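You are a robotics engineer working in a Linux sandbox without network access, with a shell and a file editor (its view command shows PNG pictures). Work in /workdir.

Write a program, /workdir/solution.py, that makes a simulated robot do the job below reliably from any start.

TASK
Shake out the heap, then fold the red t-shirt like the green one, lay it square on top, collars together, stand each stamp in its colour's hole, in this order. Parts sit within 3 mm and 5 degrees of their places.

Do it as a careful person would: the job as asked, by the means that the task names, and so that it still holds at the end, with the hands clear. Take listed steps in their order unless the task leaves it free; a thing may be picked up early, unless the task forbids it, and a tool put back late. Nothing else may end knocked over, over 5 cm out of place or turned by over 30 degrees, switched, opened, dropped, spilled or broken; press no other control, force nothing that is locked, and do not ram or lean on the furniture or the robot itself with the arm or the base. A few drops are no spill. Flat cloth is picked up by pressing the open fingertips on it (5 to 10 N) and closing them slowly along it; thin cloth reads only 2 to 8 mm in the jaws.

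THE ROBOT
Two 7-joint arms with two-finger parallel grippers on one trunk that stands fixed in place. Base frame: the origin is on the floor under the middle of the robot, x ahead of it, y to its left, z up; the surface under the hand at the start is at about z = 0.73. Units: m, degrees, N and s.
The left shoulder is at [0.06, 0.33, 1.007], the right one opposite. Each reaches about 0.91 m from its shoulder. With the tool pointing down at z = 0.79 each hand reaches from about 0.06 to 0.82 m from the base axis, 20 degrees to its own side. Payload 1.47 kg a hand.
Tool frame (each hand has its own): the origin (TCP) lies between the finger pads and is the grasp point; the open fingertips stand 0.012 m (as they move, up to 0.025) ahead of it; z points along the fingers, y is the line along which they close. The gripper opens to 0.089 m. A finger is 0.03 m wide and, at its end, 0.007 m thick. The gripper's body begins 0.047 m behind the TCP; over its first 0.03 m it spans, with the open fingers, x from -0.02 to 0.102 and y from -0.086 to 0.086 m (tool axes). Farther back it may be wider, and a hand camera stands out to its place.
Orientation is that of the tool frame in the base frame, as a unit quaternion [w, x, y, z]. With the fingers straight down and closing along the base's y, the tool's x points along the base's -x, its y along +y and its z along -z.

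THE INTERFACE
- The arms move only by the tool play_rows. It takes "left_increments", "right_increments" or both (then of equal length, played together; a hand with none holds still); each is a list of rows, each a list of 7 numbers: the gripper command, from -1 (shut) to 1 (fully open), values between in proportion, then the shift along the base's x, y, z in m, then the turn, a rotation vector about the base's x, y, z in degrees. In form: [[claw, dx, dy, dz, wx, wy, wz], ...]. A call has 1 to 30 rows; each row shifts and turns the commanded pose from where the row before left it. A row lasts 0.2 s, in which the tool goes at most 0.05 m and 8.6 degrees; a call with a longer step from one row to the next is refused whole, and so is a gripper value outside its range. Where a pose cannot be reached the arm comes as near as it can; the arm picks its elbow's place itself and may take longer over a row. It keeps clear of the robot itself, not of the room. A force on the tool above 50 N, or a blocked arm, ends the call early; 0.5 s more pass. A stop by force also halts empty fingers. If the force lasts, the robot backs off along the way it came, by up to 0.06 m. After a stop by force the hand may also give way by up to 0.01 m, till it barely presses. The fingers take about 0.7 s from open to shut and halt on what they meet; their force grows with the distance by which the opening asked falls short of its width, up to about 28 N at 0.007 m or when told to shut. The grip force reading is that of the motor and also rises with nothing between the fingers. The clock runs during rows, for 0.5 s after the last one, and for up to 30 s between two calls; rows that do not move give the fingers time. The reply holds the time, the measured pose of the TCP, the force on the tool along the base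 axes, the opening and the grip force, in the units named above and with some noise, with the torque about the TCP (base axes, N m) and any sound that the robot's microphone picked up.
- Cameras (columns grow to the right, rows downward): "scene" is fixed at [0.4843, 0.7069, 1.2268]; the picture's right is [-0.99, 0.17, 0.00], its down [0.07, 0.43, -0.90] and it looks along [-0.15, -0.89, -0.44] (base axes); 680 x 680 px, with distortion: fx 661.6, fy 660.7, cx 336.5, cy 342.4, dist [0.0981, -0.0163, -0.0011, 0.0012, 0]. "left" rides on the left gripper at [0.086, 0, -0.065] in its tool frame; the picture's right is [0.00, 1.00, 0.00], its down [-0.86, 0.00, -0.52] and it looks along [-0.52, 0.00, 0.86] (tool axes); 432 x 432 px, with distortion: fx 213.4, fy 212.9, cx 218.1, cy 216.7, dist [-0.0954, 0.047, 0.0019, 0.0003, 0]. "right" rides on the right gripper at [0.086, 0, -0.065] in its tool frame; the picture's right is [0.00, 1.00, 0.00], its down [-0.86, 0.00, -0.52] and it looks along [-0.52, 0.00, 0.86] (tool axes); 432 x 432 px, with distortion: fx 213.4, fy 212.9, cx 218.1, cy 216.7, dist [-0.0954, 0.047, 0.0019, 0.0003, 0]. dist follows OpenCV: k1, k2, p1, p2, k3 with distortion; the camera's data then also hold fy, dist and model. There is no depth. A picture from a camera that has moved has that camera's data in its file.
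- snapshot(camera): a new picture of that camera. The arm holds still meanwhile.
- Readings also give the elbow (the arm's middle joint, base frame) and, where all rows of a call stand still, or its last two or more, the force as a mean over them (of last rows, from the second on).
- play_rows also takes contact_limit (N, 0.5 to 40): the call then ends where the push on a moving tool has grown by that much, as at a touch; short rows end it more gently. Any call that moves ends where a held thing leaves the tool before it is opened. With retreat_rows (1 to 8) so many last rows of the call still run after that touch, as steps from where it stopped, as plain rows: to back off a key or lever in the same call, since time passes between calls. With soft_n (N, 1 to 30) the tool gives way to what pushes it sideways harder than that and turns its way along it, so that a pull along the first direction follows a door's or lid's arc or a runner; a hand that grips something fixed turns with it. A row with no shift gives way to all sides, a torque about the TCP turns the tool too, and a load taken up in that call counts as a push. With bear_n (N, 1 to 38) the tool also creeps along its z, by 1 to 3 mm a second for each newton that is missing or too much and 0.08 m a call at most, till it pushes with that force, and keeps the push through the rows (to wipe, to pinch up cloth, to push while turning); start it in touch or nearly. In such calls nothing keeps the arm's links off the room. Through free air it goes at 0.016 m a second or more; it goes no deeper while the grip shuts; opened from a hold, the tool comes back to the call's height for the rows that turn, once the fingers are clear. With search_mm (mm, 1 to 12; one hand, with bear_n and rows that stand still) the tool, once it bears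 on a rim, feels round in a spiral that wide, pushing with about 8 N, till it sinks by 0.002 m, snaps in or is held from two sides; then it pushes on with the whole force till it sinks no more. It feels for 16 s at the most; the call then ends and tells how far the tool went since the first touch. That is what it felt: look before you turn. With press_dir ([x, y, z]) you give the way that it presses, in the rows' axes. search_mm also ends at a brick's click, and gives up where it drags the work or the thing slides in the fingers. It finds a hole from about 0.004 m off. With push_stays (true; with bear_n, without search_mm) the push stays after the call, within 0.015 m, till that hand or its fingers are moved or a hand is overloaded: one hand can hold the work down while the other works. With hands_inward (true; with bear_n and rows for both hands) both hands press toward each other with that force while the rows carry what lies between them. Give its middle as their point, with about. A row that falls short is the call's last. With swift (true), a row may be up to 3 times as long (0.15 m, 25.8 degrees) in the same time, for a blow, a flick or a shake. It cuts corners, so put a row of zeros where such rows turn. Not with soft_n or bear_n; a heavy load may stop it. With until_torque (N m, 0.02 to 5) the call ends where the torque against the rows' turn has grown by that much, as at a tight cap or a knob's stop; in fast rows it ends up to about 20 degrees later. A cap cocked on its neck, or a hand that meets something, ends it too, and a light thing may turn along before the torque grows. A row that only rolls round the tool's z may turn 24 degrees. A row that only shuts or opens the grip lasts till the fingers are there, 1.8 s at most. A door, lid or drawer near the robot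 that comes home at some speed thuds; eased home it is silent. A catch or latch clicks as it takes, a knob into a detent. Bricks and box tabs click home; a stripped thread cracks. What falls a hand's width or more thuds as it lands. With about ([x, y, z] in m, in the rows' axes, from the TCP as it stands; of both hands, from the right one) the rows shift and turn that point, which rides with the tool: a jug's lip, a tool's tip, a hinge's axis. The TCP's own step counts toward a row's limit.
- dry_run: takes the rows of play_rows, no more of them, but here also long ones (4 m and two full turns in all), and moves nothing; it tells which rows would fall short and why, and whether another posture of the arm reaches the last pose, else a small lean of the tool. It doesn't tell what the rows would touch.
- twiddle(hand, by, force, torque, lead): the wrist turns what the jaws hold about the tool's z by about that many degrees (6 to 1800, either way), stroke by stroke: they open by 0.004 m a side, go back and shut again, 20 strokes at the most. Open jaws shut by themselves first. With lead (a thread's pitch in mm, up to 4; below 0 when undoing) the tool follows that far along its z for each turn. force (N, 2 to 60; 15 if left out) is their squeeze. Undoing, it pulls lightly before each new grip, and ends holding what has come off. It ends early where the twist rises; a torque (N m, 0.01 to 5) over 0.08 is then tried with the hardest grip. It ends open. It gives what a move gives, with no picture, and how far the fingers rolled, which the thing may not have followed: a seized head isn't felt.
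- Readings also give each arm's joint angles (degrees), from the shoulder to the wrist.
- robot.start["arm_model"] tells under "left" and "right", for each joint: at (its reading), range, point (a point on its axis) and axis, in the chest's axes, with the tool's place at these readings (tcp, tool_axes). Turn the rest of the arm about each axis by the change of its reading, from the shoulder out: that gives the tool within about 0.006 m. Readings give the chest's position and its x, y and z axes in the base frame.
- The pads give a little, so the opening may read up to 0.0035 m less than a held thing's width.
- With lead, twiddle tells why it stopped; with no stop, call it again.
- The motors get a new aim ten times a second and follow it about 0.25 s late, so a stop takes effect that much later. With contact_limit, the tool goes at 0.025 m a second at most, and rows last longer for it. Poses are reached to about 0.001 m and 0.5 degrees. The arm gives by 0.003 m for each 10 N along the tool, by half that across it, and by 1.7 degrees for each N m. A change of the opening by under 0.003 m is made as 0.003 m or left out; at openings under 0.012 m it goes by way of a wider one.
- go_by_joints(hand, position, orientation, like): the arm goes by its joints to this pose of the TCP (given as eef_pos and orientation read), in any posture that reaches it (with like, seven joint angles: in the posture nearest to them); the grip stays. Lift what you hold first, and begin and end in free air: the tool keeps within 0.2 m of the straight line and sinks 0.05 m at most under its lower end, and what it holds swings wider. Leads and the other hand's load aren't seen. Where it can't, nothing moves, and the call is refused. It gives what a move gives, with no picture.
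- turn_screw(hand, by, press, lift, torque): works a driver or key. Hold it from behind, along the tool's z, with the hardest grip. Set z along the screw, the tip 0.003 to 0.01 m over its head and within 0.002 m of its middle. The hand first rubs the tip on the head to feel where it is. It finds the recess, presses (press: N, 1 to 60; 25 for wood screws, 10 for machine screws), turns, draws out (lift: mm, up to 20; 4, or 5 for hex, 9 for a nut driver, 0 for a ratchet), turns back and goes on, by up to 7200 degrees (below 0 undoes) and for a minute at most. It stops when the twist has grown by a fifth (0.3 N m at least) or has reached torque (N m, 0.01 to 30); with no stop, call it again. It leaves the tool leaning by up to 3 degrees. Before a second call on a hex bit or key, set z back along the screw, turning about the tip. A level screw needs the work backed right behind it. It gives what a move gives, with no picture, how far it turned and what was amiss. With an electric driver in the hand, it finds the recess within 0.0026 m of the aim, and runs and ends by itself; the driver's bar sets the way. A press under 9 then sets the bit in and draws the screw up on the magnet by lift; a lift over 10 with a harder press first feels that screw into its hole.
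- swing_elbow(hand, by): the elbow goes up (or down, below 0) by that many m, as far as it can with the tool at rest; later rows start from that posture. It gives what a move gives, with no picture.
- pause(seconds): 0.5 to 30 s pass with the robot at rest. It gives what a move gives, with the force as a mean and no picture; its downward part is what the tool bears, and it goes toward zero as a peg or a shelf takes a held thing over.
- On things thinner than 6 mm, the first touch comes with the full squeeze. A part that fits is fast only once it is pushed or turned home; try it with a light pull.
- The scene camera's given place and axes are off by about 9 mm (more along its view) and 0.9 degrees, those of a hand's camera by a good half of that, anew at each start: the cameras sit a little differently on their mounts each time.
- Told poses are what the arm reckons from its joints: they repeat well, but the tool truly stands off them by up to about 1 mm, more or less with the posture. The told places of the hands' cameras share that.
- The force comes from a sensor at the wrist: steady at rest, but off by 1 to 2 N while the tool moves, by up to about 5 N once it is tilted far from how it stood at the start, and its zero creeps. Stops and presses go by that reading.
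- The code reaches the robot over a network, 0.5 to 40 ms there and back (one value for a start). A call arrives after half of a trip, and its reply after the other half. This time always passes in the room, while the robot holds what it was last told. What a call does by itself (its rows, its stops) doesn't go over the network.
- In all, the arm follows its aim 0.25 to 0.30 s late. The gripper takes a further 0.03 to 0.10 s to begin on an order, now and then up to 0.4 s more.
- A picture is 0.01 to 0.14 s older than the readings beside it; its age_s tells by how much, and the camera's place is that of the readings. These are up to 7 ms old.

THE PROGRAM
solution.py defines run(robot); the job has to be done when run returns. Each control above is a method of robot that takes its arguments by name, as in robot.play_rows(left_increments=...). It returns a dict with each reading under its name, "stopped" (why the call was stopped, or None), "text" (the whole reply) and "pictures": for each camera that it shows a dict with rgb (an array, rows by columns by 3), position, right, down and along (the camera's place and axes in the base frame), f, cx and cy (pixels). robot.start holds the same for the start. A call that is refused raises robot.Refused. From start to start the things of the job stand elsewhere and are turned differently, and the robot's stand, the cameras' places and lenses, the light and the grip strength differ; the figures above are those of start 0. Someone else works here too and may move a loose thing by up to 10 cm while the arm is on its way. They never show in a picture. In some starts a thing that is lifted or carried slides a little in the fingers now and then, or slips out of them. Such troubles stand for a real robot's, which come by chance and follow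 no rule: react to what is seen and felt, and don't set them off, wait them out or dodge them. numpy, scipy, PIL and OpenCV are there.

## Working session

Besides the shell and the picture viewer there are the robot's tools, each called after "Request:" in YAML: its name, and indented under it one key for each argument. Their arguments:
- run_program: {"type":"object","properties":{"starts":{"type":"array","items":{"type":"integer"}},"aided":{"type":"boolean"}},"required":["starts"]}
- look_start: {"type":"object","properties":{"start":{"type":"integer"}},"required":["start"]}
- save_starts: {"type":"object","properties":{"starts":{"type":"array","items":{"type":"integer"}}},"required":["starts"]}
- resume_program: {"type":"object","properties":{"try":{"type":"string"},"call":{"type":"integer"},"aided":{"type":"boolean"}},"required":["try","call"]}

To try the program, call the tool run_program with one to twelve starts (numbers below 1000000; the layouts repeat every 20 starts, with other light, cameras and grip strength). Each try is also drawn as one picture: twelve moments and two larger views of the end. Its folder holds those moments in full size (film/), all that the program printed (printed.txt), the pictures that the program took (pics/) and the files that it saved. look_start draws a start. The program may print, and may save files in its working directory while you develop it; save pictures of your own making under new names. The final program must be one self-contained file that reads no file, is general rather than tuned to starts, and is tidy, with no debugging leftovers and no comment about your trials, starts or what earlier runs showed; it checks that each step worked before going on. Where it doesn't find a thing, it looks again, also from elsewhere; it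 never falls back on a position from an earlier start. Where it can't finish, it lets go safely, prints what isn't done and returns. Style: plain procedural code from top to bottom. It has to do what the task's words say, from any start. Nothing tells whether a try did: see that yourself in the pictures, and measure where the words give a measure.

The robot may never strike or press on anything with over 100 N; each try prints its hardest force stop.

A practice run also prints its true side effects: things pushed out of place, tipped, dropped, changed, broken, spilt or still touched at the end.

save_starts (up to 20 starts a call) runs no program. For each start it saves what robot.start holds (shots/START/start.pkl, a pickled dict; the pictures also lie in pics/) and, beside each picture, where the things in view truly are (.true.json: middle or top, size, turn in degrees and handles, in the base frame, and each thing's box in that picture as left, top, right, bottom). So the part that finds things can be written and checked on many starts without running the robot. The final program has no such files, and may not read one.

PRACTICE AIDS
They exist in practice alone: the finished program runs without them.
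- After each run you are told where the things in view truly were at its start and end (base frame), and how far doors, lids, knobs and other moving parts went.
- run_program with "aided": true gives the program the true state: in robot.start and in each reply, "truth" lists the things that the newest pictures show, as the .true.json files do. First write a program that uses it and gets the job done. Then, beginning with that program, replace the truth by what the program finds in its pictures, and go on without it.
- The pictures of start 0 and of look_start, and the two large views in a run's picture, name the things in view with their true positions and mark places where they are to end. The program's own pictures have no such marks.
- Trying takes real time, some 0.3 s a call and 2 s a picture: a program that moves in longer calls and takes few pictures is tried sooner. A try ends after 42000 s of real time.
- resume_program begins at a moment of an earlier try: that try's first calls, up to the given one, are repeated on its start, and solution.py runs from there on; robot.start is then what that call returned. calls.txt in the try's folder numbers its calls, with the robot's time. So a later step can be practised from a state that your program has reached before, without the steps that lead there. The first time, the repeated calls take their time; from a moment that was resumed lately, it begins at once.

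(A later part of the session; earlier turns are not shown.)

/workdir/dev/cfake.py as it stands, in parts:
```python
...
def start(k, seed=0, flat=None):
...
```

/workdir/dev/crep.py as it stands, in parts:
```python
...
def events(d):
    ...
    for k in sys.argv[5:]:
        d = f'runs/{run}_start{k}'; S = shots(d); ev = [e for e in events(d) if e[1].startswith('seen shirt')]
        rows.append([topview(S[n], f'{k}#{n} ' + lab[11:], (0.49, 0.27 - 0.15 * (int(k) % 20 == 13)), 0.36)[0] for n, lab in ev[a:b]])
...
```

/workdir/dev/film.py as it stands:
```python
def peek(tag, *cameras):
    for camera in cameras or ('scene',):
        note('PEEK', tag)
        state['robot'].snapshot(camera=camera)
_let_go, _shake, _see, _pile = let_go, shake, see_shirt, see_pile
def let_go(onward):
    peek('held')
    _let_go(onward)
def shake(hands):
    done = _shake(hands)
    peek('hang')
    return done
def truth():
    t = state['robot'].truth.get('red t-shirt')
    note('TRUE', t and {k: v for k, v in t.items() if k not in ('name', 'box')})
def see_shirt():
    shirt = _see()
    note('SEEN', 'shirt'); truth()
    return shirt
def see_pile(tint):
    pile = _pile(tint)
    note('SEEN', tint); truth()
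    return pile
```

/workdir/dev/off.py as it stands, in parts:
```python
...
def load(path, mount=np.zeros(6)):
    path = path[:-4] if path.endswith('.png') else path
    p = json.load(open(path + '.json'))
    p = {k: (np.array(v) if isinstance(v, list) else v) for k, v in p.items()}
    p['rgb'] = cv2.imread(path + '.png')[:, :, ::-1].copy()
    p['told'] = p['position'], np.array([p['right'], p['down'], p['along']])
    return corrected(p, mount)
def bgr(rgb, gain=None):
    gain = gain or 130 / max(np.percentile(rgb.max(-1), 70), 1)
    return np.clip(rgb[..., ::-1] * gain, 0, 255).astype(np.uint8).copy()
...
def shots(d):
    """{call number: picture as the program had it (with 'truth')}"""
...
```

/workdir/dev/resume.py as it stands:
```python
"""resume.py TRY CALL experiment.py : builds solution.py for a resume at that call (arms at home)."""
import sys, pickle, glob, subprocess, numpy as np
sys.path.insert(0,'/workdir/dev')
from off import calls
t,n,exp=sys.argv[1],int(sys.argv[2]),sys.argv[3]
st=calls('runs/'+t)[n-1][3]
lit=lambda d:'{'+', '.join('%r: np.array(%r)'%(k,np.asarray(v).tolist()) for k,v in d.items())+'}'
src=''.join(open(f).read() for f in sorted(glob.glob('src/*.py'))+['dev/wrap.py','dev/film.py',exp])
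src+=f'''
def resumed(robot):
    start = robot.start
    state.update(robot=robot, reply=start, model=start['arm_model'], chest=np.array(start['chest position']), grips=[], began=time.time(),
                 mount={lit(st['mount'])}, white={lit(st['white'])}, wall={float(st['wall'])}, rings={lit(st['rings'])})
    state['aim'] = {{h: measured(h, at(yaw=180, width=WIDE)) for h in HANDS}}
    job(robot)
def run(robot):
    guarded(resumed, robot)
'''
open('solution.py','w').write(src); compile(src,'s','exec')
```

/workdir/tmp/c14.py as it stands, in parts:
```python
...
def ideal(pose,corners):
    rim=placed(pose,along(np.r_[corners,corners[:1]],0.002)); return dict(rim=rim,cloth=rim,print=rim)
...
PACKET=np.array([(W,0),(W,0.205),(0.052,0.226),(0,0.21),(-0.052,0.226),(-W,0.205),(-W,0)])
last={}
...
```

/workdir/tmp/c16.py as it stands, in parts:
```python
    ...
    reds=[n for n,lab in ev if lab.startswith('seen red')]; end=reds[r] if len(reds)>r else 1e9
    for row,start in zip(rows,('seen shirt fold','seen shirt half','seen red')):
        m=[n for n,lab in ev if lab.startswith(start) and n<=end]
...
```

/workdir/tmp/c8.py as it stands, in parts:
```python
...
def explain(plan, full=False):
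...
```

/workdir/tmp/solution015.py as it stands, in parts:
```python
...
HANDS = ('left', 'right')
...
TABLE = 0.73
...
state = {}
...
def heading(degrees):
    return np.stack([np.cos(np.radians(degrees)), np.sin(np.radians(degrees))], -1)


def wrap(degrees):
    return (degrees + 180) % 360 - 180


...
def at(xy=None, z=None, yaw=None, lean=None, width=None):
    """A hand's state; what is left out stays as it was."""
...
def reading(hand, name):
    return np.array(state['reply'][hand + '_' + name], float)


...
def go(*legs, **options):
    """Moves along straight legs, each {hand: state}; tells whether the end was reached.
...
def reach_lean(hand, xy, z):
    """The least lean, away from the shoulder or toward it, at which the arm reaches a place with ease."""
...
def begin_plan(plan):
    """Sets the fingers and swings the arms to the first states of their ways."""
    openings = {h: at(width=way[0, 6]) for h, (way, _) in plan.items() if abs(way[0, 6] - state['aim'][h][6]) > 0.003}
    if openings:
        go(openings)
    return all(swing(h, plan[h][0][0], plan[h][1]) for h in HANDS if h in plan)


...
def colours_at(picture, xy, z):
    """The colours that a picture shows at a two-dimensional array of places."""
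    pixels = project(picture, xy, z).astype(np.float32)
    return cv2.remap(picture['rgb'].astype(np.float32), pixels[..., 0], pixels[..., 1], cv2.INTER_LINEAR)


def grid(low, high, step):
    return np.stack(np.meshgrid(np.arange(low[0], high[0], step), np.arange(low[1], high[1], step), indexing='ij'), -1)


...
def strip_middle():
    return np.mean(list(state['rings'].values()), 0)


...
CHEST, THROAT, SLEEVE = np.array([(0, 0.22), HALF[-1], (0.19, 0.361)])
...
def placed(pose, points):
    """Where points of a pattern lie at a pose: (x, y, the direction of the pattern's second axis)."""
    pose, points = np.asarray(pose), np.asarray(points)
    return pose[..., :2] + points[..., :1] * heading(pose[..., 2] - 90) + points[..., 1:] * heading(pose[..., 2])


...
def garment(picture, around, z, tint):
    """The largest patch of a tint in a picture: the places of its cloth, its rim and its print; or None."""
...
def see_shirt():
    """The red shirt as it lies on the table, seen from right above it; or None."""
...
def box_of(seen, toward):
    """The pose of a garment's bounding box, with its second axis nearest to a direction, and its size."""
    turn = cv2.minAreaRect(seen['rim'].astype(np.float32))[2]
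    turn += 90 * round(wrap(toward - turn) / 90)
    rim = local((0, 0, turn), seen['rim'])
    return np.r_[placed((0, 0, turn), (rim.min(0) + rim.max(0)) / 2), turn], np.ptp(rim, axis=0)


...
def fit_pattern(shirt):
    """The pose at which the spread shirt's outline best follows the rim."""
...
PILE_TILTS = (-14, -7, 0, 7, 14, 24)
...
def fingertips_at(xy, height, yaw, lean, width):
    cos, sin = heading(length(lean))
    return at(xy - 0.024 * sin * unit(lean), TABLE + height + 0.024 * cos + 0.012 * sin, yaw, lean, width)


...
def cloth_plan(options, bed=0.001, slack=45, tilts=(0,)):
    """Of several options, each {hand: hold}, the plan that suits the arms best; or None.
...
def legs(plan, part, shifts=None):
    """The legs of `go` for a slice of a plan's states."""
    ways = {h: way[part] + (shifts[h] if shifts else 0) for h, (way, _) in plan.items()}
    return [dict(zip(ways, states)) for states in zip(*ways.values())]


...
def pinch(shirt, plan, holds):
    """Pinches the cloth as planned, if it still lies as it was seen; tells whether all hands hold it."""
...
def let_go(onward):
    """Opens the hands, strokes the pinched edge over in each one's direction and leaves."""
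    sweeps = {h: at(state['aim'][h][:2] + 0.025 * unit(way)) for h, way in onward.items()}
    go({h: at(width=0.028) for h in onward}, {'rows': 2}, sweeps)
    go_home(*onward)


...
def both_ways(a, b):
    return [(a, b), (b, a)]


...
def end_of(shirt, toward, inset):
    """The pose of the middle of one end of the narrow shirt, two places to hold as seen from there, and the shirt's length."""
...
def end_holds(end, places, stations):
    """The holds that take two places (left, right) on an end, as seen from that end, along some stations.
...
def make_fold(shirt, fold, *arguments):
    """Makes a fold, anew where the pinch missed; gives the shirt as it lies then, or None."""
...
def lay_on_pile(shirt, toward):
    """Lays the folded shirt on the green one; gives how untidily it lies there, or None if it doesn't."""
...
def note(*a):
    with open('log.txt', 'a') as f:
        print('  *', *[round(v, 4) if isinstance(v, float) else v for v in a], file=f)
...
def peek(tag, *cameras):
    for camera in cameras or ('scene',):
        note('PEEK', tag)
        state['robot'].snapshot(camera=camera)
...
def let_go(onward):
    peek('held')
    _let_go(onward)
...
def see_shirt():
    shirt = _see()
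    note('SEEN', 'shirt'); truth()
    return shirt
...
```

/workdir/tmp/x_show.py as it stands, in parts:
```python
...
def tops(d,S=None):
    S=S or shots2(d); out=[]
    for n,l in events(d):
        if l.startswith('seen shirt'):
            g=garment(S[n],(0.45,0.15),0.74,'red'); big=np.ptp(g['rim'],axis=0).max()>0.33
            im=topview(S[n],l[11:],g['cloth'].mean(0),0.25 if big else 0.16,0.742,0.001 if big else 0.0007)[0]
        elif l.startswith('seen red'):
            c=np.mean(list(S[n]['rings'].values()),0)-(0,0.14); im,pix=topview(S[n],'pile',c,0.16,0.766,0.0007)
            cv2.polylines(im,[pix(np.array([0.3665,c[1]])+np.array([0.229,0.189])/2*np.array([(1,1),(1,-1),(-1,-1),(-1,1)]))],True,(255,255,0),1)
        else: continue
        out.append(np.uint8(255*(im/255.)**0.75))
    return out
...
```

View /workdir/tmp/a.png

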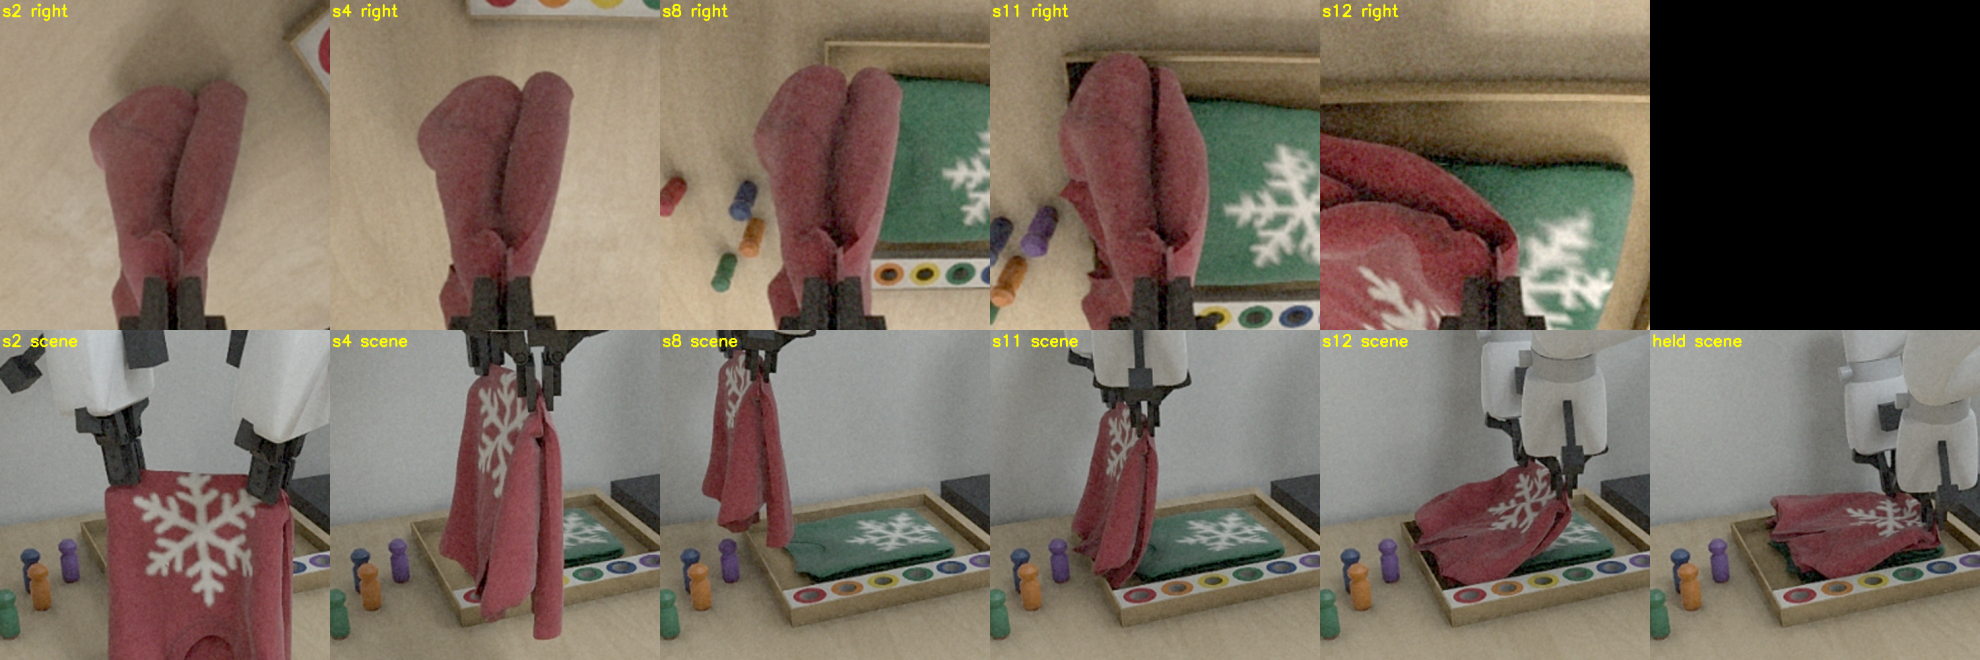

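```bash
cd /workdir && cat > dev/xc.py <<'E'
X = dict(bite=0.055, slant=12, inset=0.036, sweep=0.0235, press=6, last=0.331, sink=0.0, stops=(1, 4, 9), low=0.045)
def c_way(hand, hold, yaw, tilt, bed):
    place, outward, route = hold
    ahead = heading(yaw)
    out = heading(yaw + 90) * np.sign(heading(yaw + 90) @ heading(outward))
    lean = np.clip(1.3 * reach_lean(hand, place, TABLE + 0.08) @ ahead - tilt, -35, 35)
    corner = 0.010 * np.clip(lean / 14, -1, 1)
    lean = lean * ahead - X['slant'] * out
    states = [fingertips_at(place + corner * ahead + sweep * out, height, yaw, lean, width)
              for height, width, sweep in ((0.13, X['bite'], X['sweep']), (0.09, X['bite'], X['sweep']), (bed + 0.024, X['bite'], X['sweep']), (bed, X['bite'], X['sweep']), (bed + 0.012, 0, 0))]
    for *xy, height, turn in route:
        ahead = heading(yaw + turn)
        states.append(fingertips_at(xy + corner * ahead, height, yaw + turn, reach_lean(hand, xy, TABLE + height + 0.024) - tilt * ahead, 0))
    return np.array(states)
def c_pinch(plan):
    begin_plan(plan); go(*legs(plan, slice(1, 2)), {'rows': 2})
    near, low, raised = legs(plan, slice(2, 5))
    unloaded = {h: reading(h, 'force')[2] for h in plan}
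    go(near, dict(low, rows=2))
    for _ in range(8):
        light = [h for h in plan if reading(h, 'force')[2] < unloaded[h] + X['press']]
        if light:
            go({h: at(z=state['aim'][h][2] - 0.0015) for h in light})
    peek('down', 'left', 'right')
    go(dict({h: at(raised[h][:2], state['aim'][h][2] - X['sink'], width=0.008) for h in plan}, rows=6), {h: at(width=0) for h in plan}, {'rows': 2})
    go({h: at(z=state['aim'][h][2] + 0.012) for h in plan})
def carry_to_pile(shirt, toward, green):
    global cloth_way
    end, places, span = end_of(shirt, toward + 180, X['inset'])
    pile, half = green['pose'], green['size'][1] / 2
    turn = wrap(pile[2] - end[2])
    back, hanging = -places[0, 1], span + places[0, 1]
    free = np.array([max(placed(pile, (0, 0))[0] + back, 0.4), strip_middle()[1] + 0.2])
    note('CARRY', end, places.ravel(), span, turn)
    stations = [(*(end[:2] + (free - end[:2]) * share), height, turn * by)
                for share, by, height in ((0.1, 0, 0.07), (0.5, 0.1, 0.17), (0.8, 0.55, 0.25), (1, 1, 0.27))]
    first = half - hanging - 0.005
    stations += [(*placed(pile, (across, up)), height, turn) for across, up, height in
                 ((-0.045, first, 0.27), (-0.015, first, 0.265), (0, first, 0.255), (0, first, hanging + 0.045), (0, first + 0.02, hanging + 0.015),
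                  (0, first + 0.5 * hanging, 0.05 + 0.5 * hanging), (0, half, X['low']))]
    old, cloth_way = cloth_way, c_way
    plan, holds = cloth_plan([end_holds(end, places[::-1], stations)], bed=0.007, slack=16, tilts=PILE_TILTS)
    cloth_way = old
    if plan is None:
        return None
    note('PLAN', {h: w[:, :6].round(3) for h, (w, j) in plan.items()})
    c_pinch(plan)
    state['shirt place'] = pile[:2]
    first = 5
    for stop in X['stops']:
        go(*legs(plan, slice(first, 5 + stop))); first = 5 + stop
        peek('s%d' % stop, 'scene', 'left', 'right')
    go(*legs(plan, slice(first, None)))
    let_go({h: route[-1][:2] - route[-2][:2] for h, (_, _, route) in holds.items()})
    return True
def job(robot):
    toward = 242
    state['shirt place'] = np.array([0.53, 0.2])
    shirt = see_shirt()
    shirt = make_fold(shirt, fold_in_half, toward)
    lay_on_pile(shirt, toward)
E
cat > tmp/c28.py <<'E'
import sys; sys.path.insert(0,'/workdir/tmp')
from c14 import *
K=int(os.environ.get('K',0)); cfake.start(K); XX=int(os.environ.get('X',0))
exec(open(sys.argv[1]).read(),off.__dict__)
class Stop(Exception): pass
def bp(w,c,_bp=off.best_plan):
    r,p=_bp(w,c); last.update(room=r,plan=p); return r,p
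off.best_plan=bp
def stop(plan): raise Stop
off.c_pinch=stop
for th in (240,247,253):
  for c in ((0.42,0.125),(0.47,0.12),(0.52,0.12)):
    fold=np.r_[c+0.105*heading(th),th+180]
    try: off.carry_to_pile(ideal(fold,PACKET),th,dict(pose=np.array([0.367,-0.268-0.2*(K==13),0]),size=np.array([0.18,0.218])))
    except Stop: pass
    print(th,c,round(last['room'],3),' '.join('%s yaw %d lean %d J%s'%(h[0],last['plan'][h][0][3,3]%360,last['plan'][h][0][3,4:6]@heading(last['plan'][h][0][3,3]),last['plan'][h][1].round().astype(int)[[0,1,2,6]].tolist()) for h in HANDS))
    if XX: c8.explain(last['plan'],XX>1)
E
OMP_NUM_THREADS=1 K=7 X=1 python3 tmp/c28.py dev/xc.py; cat tmp/c8.py | head -30
```

```text
240 (0.42, 0.125) 0.006 l yaw 304 lean 14 J[6, -10, 0, 113] r yaw 98 lean 14 J[22, 64, 46, 132]
     left {} come 0.045 leave 0.061 {}
     right {'limit': (0.009, 8), 'reach': (0.007, 1), 'elbow': (0.007, 15), 'sing': (0.027, 7)} come 0.006 leave 0.039 {}
     apart 0.020 at 9 balls 13 10
240 (0.47, 0.12) -0.004 l yaw 304 lean 14 J[6, -1, 0, 114] r yaw 278 lean -27 J[18, 67, 44, -58]
     left {} come 0.045 leave 0.062 {}
     right {'wall': (0.012, 16), 'limit': (0.005, 14), 'reach': (0.002, 1), 'elbow': (-0.004, 16), 'sing': (0.027, 7)} come 0.002 leave 0.024 {'wall': (0.015, 0)}
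     apart 0.024 at 9 balls 10 12
240 (0.52, 0.12) -0.029 l yaw 150 lean -24 J[6, -3, 0, -58] r yaw 202 lean -29 J[84, 63, -60, 12]
     left {} come 0.045 leave 0.060 {}
     right {'limit': (0.016, 9), 'elbow': (0.02, 15)} come 0.044 leave 0.040 {}
     apart -0.020 at 4 balls 12 9
247 (0.42, 0.125) 0.0 l yaw 311 lean 13 J[6, -14, 0, 120] r yaw 285 lean -24 J[18, 62, 46, -58]
     left {} come 0.045 leave 0.062 {}
     right {'wall': (0.02, 16), 'limit': (0.006, 14), 'reach': (0.015, 1), 'elbow': (-0.0, 16), 'sing': (0.001, 7)} come 0.014 leave 0.032 {'wall': (0.022, 0)}
     apart 0.023 at 7 balls 10 12
247 (0.47, 0.12) -0.011 l yaw 311 lean 13 J[6, -5, 0, 120] r yaw 285 lean -27 J[21, 69, 43, -63]
     left {} come 0.045 leave 0.062 {}
     right {'wall': (-0.008, 16), 'limit': (0.004, 14), 'reach': (-0.006, 4), 'elbow': (-0.015, 16)} come -0.001 leave 0.005 {'wall': (-0.004, 0)}
     apart 0.024 at 9 balls 10 12
247 (0.52, 0.12) -0.027 l yaw 310 lean 14 J[5, 4, 0, 120] r yaw 208 lean -31 J[86, 61, -58, 4]
     left {} come 0.045 leave 0.063 {}
     right {'limit': (0.014, 9), 'elbow': (0.019, 15)} come 0.041 leave 0.040 {}
     apart -0.027 at 3 balls 13 9
253 (0.42, 0.125) -0.0 l yaw 317 lean 14 J[7, -18, -1, 126] r yaw 291 lean -24 J[25, 67, 44, -64]
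     left {} come 0.045 leave 0.062 {}
     right {'wall': (0.022, 16), 'limit': (0.006, 14), 'reach': (0.001, 1), 'elbow': (0.001, 16), 'sing': (0.011, 7)} come -0.000 leave 0.034 {'wall': (0.024, 0)}
     apart 0.024 at 9 balls 10 12
253 (0.47, 0.12) -0.018 l yaw 215 lean -14 J[43, -27, -31, 75] r yaw 35 lean 7 J[38, 59, 32, -150]
     left {} come 0.045 leave 0.063 {}
     right {'reach': (0.01, 1), 'elbow': (0.006, 15)} come 0.009 leave 0.040 {}
     apart -0.014 at 9 balls 10 12
253 (0.52, 0.12) -0.027 l yaw 317 lean 14 J[6, 1, 0, 125] r yaw 215 lean -32 J[87, 59, -57, -4]
     left {} come 0.045 leave 0.063 {}
     right {'limit': (0.017, 9), 'elbow': (0.02, 15)} come 0.041 leave 0.040 {}
     apart -0.027 at 3 balls 13 9
"""explain(plan): which term limits the room along a plan."""
import sys; sys.path.insert(0,'/workdir/dev')
import off
from off import *
def terms(hand,joints):
    tcp, axes, points, directions = arm_pose(hand, joints); balls,_=arm_balls(hand,joints); top,wrist=points[:,1],points[:,5]
    low, high = np.array(state['model'][hand]['range']).T
    return dict(wall=(balls[..., 1] - BALL_RADII).min(1) - state['wall'], table=(balls[..., 2] - BALL_RADII)[:, :-1].min(1) - TABLE,
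        trunk=(length(balls[..., :2]) - BALL_RADII).min(1), own=(length(balls[:, 9:, :2] - shoulder(hand)[:2]) - BALL_RADII[9:]).min(1) - 0.06,
        limit=0.003 * (np.minimum(joints - low, high - joints).min(1) - 5), reach=0.643 - length(wrist - top), elbow=0.5 * (balls[:, 1, 1] - state['wall'] - ELBOW_TO_WALL),
        sing=0.15*(np.hypot(np.sin(np.radians(joints[:, 1])), np.cos(np.radians(joints[:, 2])))-0.2)), balls
def explain(plan, full=False):
    B={}
    for h,(way,first) in plan.items():
        way=np.r_[way,[clear_of_work(h,way[-1])]]; j=first[None]; J=[]; idx=[]
        for i,(a,b) in enumerate(zip(way,way[1:])):
            for s in np.linspace(a,b,9)[1:]: j=step_toward(h,j,s[None]); J.append(j[0]); idx.append(i+1)
        J=np.array(J); T,B[h]=terms(h,J)
        print('    ',h,{k:(round(float(v.min()),3),idx[v.argmin()]) for k,v in T.items() if v.min()<0.03},'come %.3f'%rehearse_swing(h,reading(h,'joint angles'),first[None])[1][0],'leave %.3f'%rehearse_swing(h,J[-1:],home(h)[1])[1][0],swing_terms(h,J[-1],home(h)[1]))
        if full:
            for s,q in zip(way[1:],J[7::8]): print('        ',s.round(3),q.round())
    if len(B)==2:
        g=length(B['left'][:,:,None]-B['right'][:,None])-BALL_RADII-BALL_RADII[:,None]-ARM_TO_ARM; k=np.unravel_index(g.argmin(),g.shape)
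        print('     apart %.3f at'%g.min(),idx[k[0]],'balls',int(k[1]),int(k[2]))
def swing_terms(hand,start,end):
    J=start+(end-start)*SWING[:,None]; T,balls=terms(hand,J); tips=balls[:,-1]; first=arm_pose(hand,start[None])[0][0]
    T.update(astray=0.2-length(tips-first-(tips[-1]-first)*SWING[:,None]),height=(balls[...,2]-BALL_RADII).min(1)-TABLE-STAMP_HEIGHT,sink=0.045-(min(first[2],tips[-1,2])-tips[:,2]))
    return {k:(round(float(v.min()),3),int(v.argmin())) for k,v in T.items() if v.min()<0.03 and k not in ('sing','elbow')}
```

```bash
cd /workdir && cat > tmp/c29.py <<'E'
"""Spread, strip, packet and pile, turned upright: c29.py size RUN/lane[:round] ..."""
import sys; sys.path.insert(0,'/workdir/dev')
from crep import *
def upright(p,pose,half,z,label,res=0.0008):
    g=grid((-half[1],-half[0]),(half[1],half[0]),res)[::-1,:,::-1]
    im=colours_at(p,placed(pose,g),z); im=bgr(im); im=np.uint8(255*(im/255.)**0.65)
    grey=cv2.GaussianBlur(im,(0,0),1.2).astype(float); im=np.uint8(np.clip(grey+1.5*(grey-cv2.GaussianBlur(grey,(0,0),8)),0,255))
    cv2.putText(im,label,(3,24),0,0.85,(0,255,255),2); return im
cols=[]
for a in sys.argv[2:]:
    run,k=a.split('/'); k,*r=k.split(':'); r=int(r[0]) if r else 0
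    d=f'runs/{run}_start{k}'; S=shots(d); ev=events(d)
    end=[n for n,lab in ev if lab.startswith('seen red')][r]
    seen=[(n,lab) for n,lab in ev if lab.startswith('seen shirt') and n<end]
    f=[i for i,(n,lab) in enumerate(seen) if lab.startswith('seen shirt fold')][-1]
    col=[]
    for n,half in ((seen[f-2][0],(0.26,0.24)),(seen[f][0],(0.13,0.24)),(seen[f+1][0],(0.13,0.13))):
        g=garment(S[n],(0.47,0.2),0.734,'red')
        pose=box_of(g,247 if half[1]>0.2 else 67)[0] if half[0]<0.2 else np.r_[placed(fit_pattern(g),CHEST),fit_pattern(g)[2]]
        col.append(upright(S[n],pose,half,0.738,a,0.0008*half[0]/0.13))
    c=np.mean(list(S[end]['rings'].values()),0)-(0,0.14)
    col.append(upright(S[end],np.r_[c,0],(0.13,0.13),0.766,'pile'))
    cols.append(np.vstack([cv2.resize(i,(326,int(i.shape[0]*326/i.shape[1]))) for i in col]))
h=min(c.shape[0] for c in cols); im=np.hstack([c[:h] for c in cols]); s=int(sys.argv[1])/326
cv2.imwrite('tmp/a.png',cv2.resize(im,None,fx=s,fy=s,interpolation=cv2.INTER_AREA))
E
python3 tmp/c29.py 200 014/51 015/65:1 015/67 015/78 015/72:1 015/77 015/63 015/72 015/68 015/65
```

```text
(no output)
```

View /workdir/tmp/a.png

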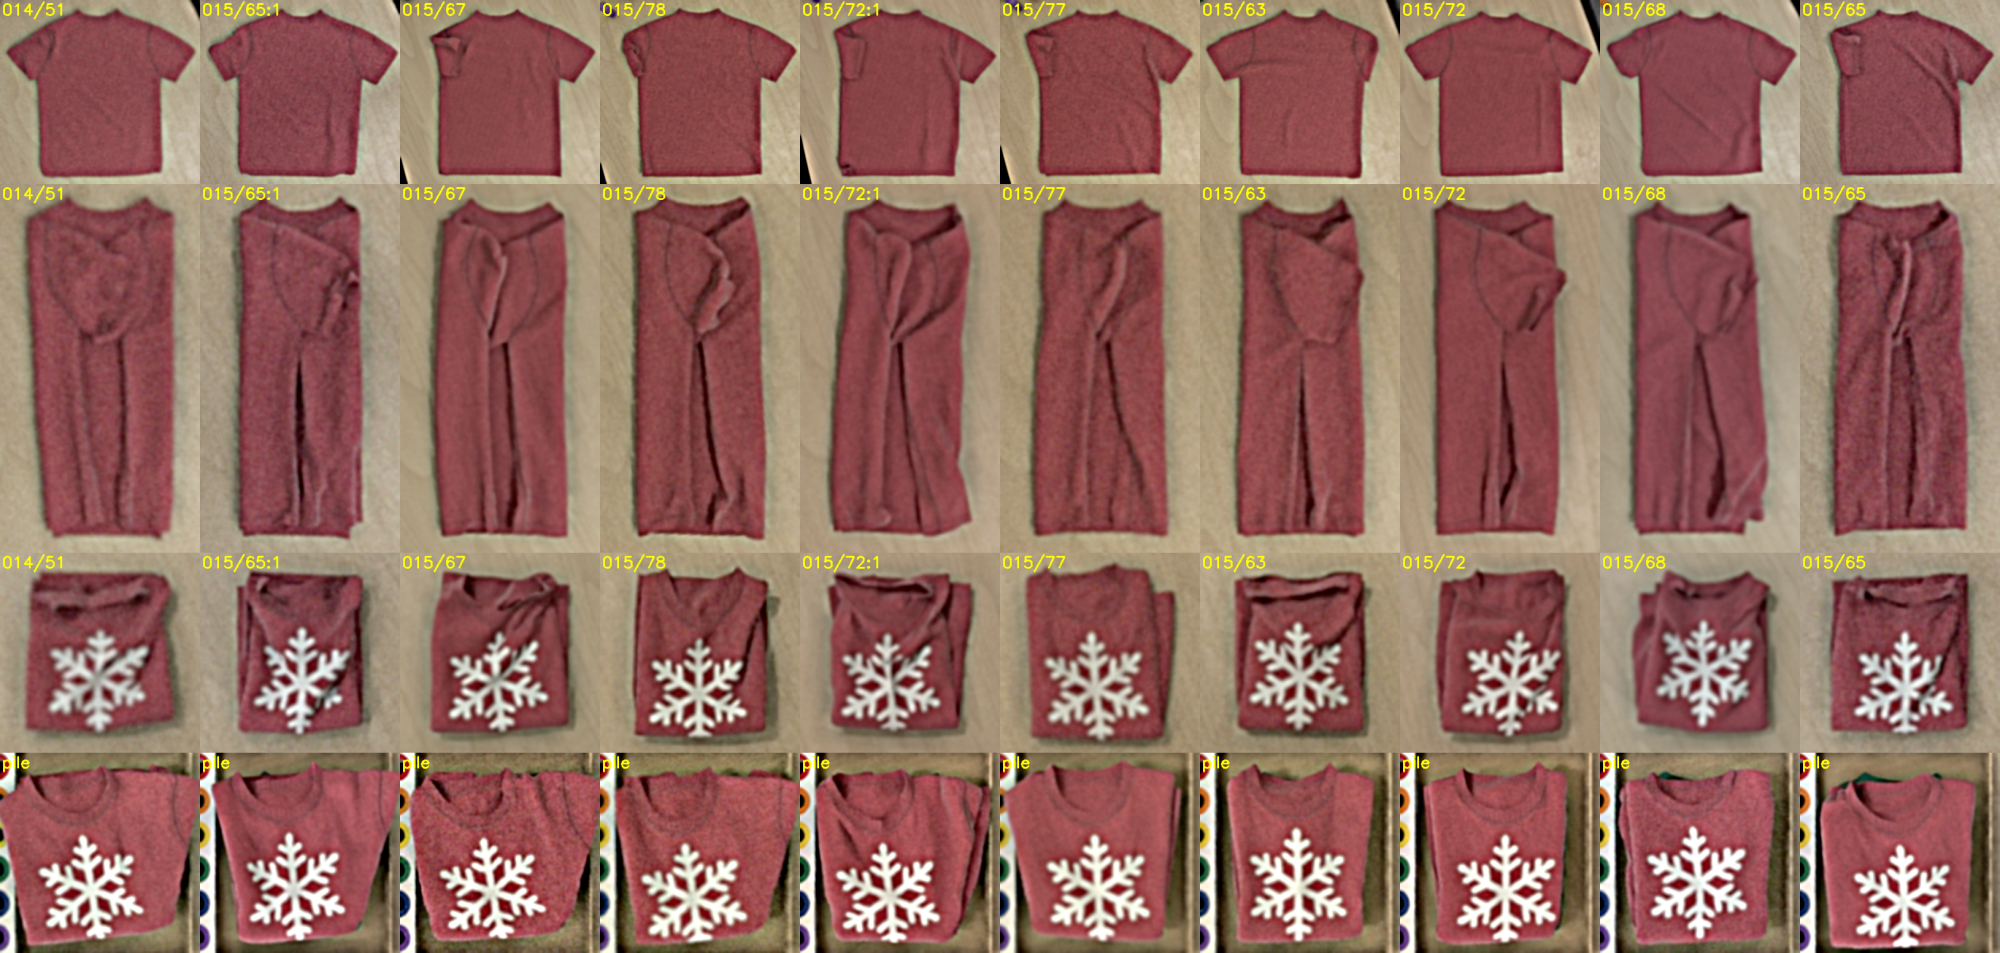

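```bash
cd /workdir && grep -h -A1 "SEEN red" runs/014_start4[14]/log.txt | grep TRUE | head -2; grep -h -A1 "SEEN red" runs/018_start67/log.txt | grep TRUE; python3 - <<'E'
import sys; sys.path.insert(0,'/workdir/dev')
from crep import *
for d in sorted(glob.glob('runs/01[45]_start*')):
    ev=events(d); reds=[n for n,lab in ev if lab.startswith('seen red')]
    if not reds: continue
    S=shots(d)
    for m in reds:
        c=np.mean(list(S[m]['rings'].values()),0)-(0,0.14)
        g=garment(S[m],c,0.764,'red'); t=S[m]['truth'].get('red t-shirt',{})
        rim=g['rim']; x0,x1=rim[:,0].min(),rim[:,0].max()
        w=[np.ptp(rim[np.abs(rim[:,0]-x)<0.004,1]) for x in np.linspace(x0+0.02,x1-0.04,4)]
        print(d[5:],'x %.3f..%.3f y %.3f..%.3f'%(x0,x1,rim[:,1].min()-c[1],rim[:,1].max()-c[1]),'len %.3f wid %.3f'%(x1-x0,np.ptp(rim[:,1])),np.round(w,3),{k:v for k,v in t.items() if k in('size','turn','top')})
print(S[m]['truth'].keys())
st=json.load(open(glob.glob('shots/0/pics/*scene.true.json')[0])); print([t for t in (st if isinstance(st,list) else st.get('things',st)) if 'shirt' in t['name']])
E
```

```text
  * TRUE {'centre': [0.359, -0.262, 0.767], 'corners': [[0.256, -0.17, 0.766], [0.261, -0.358, 0.758], [0.467, -0.359, 0.762], [0.451, -0.154, 0.77]], 'top_z': 0.787, 'own_corners': [[0.448, -0.218, 0.764], [0.441, -0.303, 0.76], [0.441, -0.297, 0.777], [0.382, -0.272, 0.767]], 'lies_open': 0.31, 'neck': [0.472, -0.245, 0.758]}
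  * TRUE {'centre': [0.353, -0.264, 0.767], 'corners': [[0.249, -0.176, 0.775], [0.264, -0.362, 0.757], [0.45, -0.368, 0.767], [0.438, -0.155, 0.762]], 'top_z': 0.785, 'own_corners': [[0.457, -0.216, 0.762], [0.434, -0.285, 0.767], [0.412, -0.335, 0.781], [0.389, -0.267, 0.76]], 'lies_open': 0.3, 'neck': [0.462, -0.252, 0.762]}
  * TRUE {'centre': [0.362, -0.274, 0.765], 'corners': [[0.258, -0.18, 0.765], [0.263, -0.352, 0.768], [0.451, -0.387, 0.772], [0.437, -0.154, 0.751]], 'top_z': 0.794, 'own_corners': [[0.464, -0.233, 0.766], [0.466, -0.358, 0.754], [0.457, -0.343, 0.762], [0.402, -0.287, 0.763]], 'lies_open': 0.31, 'neck': [0.46, -0.236, 0.77]}
014_start41 x 0.247..0.485 y -0.098..0.120 len 0.238 wid 0.218 [0.194 0.206 0.21  0.218] {}
014_start41 x 0.242..0.476 y -0.104..0.114 len 0.234 wid 0.218 [0.192 0.206 0.212 0.216] {}
014_start42 x 0.243..0.479 y -0.124..0.108 len 0.236 wid 0.232 [0.188 0.21  0.226 0.192] {}
014_start42 x 0.243..0.481 y -0.112..0.106 len 0.238 wid 0.218 [0.192 0.196 0.208 0.216] {}
014_start44 x 0.246..0.478 y -0.112..0.114 len 0.232 wid 0.226 [0.2   0.206 0.216 0.226] {}
014_start44 x 0.245..0.479 y -0.096..0.116 len 0.234 wid 0.212 [0.184 0.192 0.202 0.204] {}
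014_start51 x 0.246..0.482 y -0.132..0.138 len 0.236 wid 0.270 [0.176 0.218 0.24  0.256] {}
014_start52 x 0.236..0.466 y -0.108..0.112 len 0.230 wid 0.220 [0.192 0.202 0.212 0.218] {}
014_start54 x 0.243..0.473 y -0.096..0.120 len 0.230 wid 0.216 [0.194 0.204 0.206 0.214] {}
014_start54 x 0.246..0.490 y -0.102..0.112 len 0.244 wid 0.214 [0.196 0.206 0.212 0.212] {}
014_start55 x 0.242..0.468 y -0.112..0.108 len 0.226 wid 0.220 [0.194 0.202 0.212 0.22 ] {}
014_start56 x 0.243..0.477 y -0.104..0.116 len 0.234 wid 0.220 [0.196 0.212 0.216 0.214] {}
014_start59 x 0.244..0.472 y -0.096..0.124 len 0.228 wid 0.220 [0.184 0.196 0.208 0.216] {}
014_start73 x 0.244..0.474 y -0.108..0.104 len 0.230 wid 0.212 [0.182 0.19  0.202 0.212] {}
014_start73 x 0.246..0.476 y -0.104..0.110 len 0.230 wid 0.214 [0.188 0.196 0.202 0.21 ] {}
015_start60 x 0.251..0.479 y -0.106..0.096 len 0.228 wid 0.202 [0.17  0.176 0.19  0.202] {}
015_start63 x 0.245..0.481 y -0.096..0.096 len 0.236 wid 0.192 [0.164 0.17  0.18  0.192] {}
015_start65 x 0.240..0.470 y -0.098..0.106 len 0.230 wid 0.204 [0.18  0.188 0.196 0.2  ] {}
015_start65 x 0.245..0.483 y -0.132..0.114 len 0.238 wid 0.246 [0.154 0.184 0.216 0.244] {}
015_start66 x 0.248..0.482 y -0.090..0.106 len 0.234 wid 0.196 [0.168 0.176 0.184 0.194] {}
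015_start66 x 0.250..0.478 y -0.106..0.106 len 0.228 wid 0.212 [0.17  0.186 0.202 0.204] {}
015_start67 x 0.247..0.475 y -0.138..0.120 len 0.228 wid 0.258 [0.174 0.21  0.234 0.254] {}
015_start68 x 0.243..0.475 y -0.098..0.108 len 0.232 wid 0.206 [0.172 0.186 0.196 0.202] {}
015_start69 x 0.247..0.477 y -0.102..0.102 len 0.230 wid 0.204 [0.166 0.18  0.19  0.204] {}
015_start69 x 0.248..0.478 y -0.092..0.106 len 0.230 wid 0.198 [0.162 0.172 0.188 0.198] {}
015_start70 x 0.247..0.477 y -0.098..0.108 len 0.230 wid 0.206 [0.176 0.188 0.194 0.202] {}
015_start72 x 0.244..0.484 y -0.088..0.100 len 0.240 wid 0.188 [0.156 0.166 0.178 0.188] {}
015_start72 x 0.248..0.476 y -0.118..0.110 len 0.228 wid 0.228 [0.166 0.202 0.22  0.228] {}
015_start77 x 0.251..0.487 y -0.106..0.128 len 0.236 wid 0.234 [0.176 0.196 0.212 0.23 ] {}
015_start78 x 0.246..0.478 y -0.132..0.110 len 0.232 wid 0.242 [0.164 0.194 0.222 0.242] {}
dict_keys([])
[{'name': 'red t-shirt', 'centre': [0.429, 0.168, 0.758], 'corners': [[0.328, 0.217, 0.741], [0.348, 0.072, 0.737], [0.523, 0.135, 0.768], [0.53, 0.232, 0.742]], 'top_z': 0.803, 'own_corners': [[0.465, 0.223, 0.732], [0.373, 0.222, 0.732], [0.338, 0.201, 0.731], [0.52, 0.186, 0.731]], 'lies_open': 0.2, 'neck': [0.379, 0.08, 0.732], 'box': [182, 432, 399, 583]}, {'name': 'folded green t-shirt', 'centre': [0.367, -0.268, 0.744], 'size': [0.189, 0.229, 0.021], 'yaw': -91.0, 'tilt': 0, 'foot_top_z': [0.734, 0.755], 'box': [234, 303, 372, 361]}]
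```

```bash
cd /workdir && cat > dev/x2.py <<'E'
HALF_WAY = lambda draw: ((draw / 2, 0.05), (draw, 0.06), (draw - 0.086, 0.07), (draw - 0.196, 0.07), (draw - 0.30, 0.06), (draw - 0.372, 0.028))
def fold_in_half(shirt, toward):
    end, places, span = end_of(shirt, toward, 0.015)
    draw = max(min(placed(end, (0, -span))[1] - 0.26, end[1] - strip_middle()[1] + 0.04) / 0.94, -0.035) - 0.03
    stations = [(*placed(end, (0, up)), height, 0) for up, height in HALF_WAY(draw)]
    note('HALF', end, places.ravel(), span, draw)
    return handle(shirt, [end_holds(end, pair, stations) for pair in both_ways(*places)], placed(end, (0, draw - 0.275)), slack=16, tilts=PILE_TILTS)
def watched(shirt, options, goal, stops, **planning):
    plan, holds = cloth_plan(options, **planning)
    done = pinch(shirt, plan, holds)
    state['shirt place'] = goal
    first = 5
    for stop in stops:
        go(*legs(plan, slice(first, 5 + stop))); first = 5 + stop
        peek('s%d' % stop, 'scene', 'left', 'right')
    go(*legs(plan, slice(first, None)))
    let_go({h: route[-1][:2] - route[-2][:2] for h, (_, _, route) in holds.items()})
    return True
def job(robot):
    global handle
    toward = 242
    state['shirt place'] = np.array([0.53, 0.2])
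    shirt = see_shirt()
    handle = lambda shirt, options, goal, **planning: watched(shirt, options, goal, (4,), **planning)
    shirt = make_fold(shirt, fold_in_half, toward)
    lay_on_pile(shirt, toward)
E
python3 - <<'E'
import numpy as np
# where the hem ends up: the hold is 0.033 behind the box end; lifted by h, the hem follows the draw plus the slack taken up
for h,last in ((0.12,0.331),(0.06,0.372)):
    print(h,last)
E
python3 dev/resume.py 015_start67 222 dev/x2.py
```

```text
0.12 0.331
0.06 0.372
```

Request:
resume_program:
  try: "015_start67"
  call: 222
  aided: true

```text
start 67: the program ran to its end; ended at 442 s after 67 calls; force stops 0; side effects: none; picture: runs/019_start67/film.png
truly, at the start (base frame, m): red t-shirt middle [0.431, 0.165, 0.758], its own corners (two of the hem, then the upper outer ends) [[0.484, 0.204, 0.732], [0.398, 0.235, 0.732], [0.358, 0.228, 0.731], [0.523, 0.15, 0.731]], the middle of its top edge [0.353, 0.1, 0.732], 21% lying open; red peg stamp middle [0.677, -0.247, 0.758], turned -53.0 degrees; orange peg stamp middle [0.597, -0.192, 0.758], turned -81.0 degrees; yellow peg stamp middle [0.675, -0.404, 0.758], turned -92.0 degrees; green peg stamp middle [0.639, -0.14, 0.758], turned -73.0 degrees; blue peg stamp middle [0.599, -0.241, 0.758], turned -107.0 degrees; purple peg stamp middle [0.552, -0.253, 0.758], turned -68.0 degrees; folded green t-shirt middle [0.367, -0.268, 0.744], turned -91.0 degrees; gift tray middle [0.367, -0.245, 0.742], turned -90.0 degrees
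truly, at the end (base frame, m): red t-shirt middle [0.368, -0.266, 0.767], its own corners (two of the hem, then the upper outer ends) [[0.481, -0.209, 0.766], [0.471, -0.375, 0.739], [0.45, -0.3, 0.769], [0.395, -0.284, 0.762]], the middle of its top edge [0.438, -0.23, 0.765], 32% lying open; red peg stamp middle [0.677, -0.247, 0.758], turned -53.0 degrees; orange peg stamp middle [0.597, -0.192, 0.758], turned -81.0 degrees; yellow peg stamp middle [0.675, -0.404, 0.758], turned -92.0 degrees; green peg stamp middle [0.639, -0.14, 0.758], turned -73.0 degrees; blue peg stamp middle [0.599, -0.241, 0.758], turned -107.0 degrees; purple peg stamp middle [0.552, -0.253, 0.758], turned -68.0 degrees; folded green t-shirt middle [0.367, -0.268, 0.744], turned -91.0 degrees; gift tray middle [0.367, -0.245, 0.742], turned -90.0 degrees
```

```bash
cd /workdir; python3 tmp/x_show.py $(ls runs | tail -1) 330
```

```text
(no output)
```

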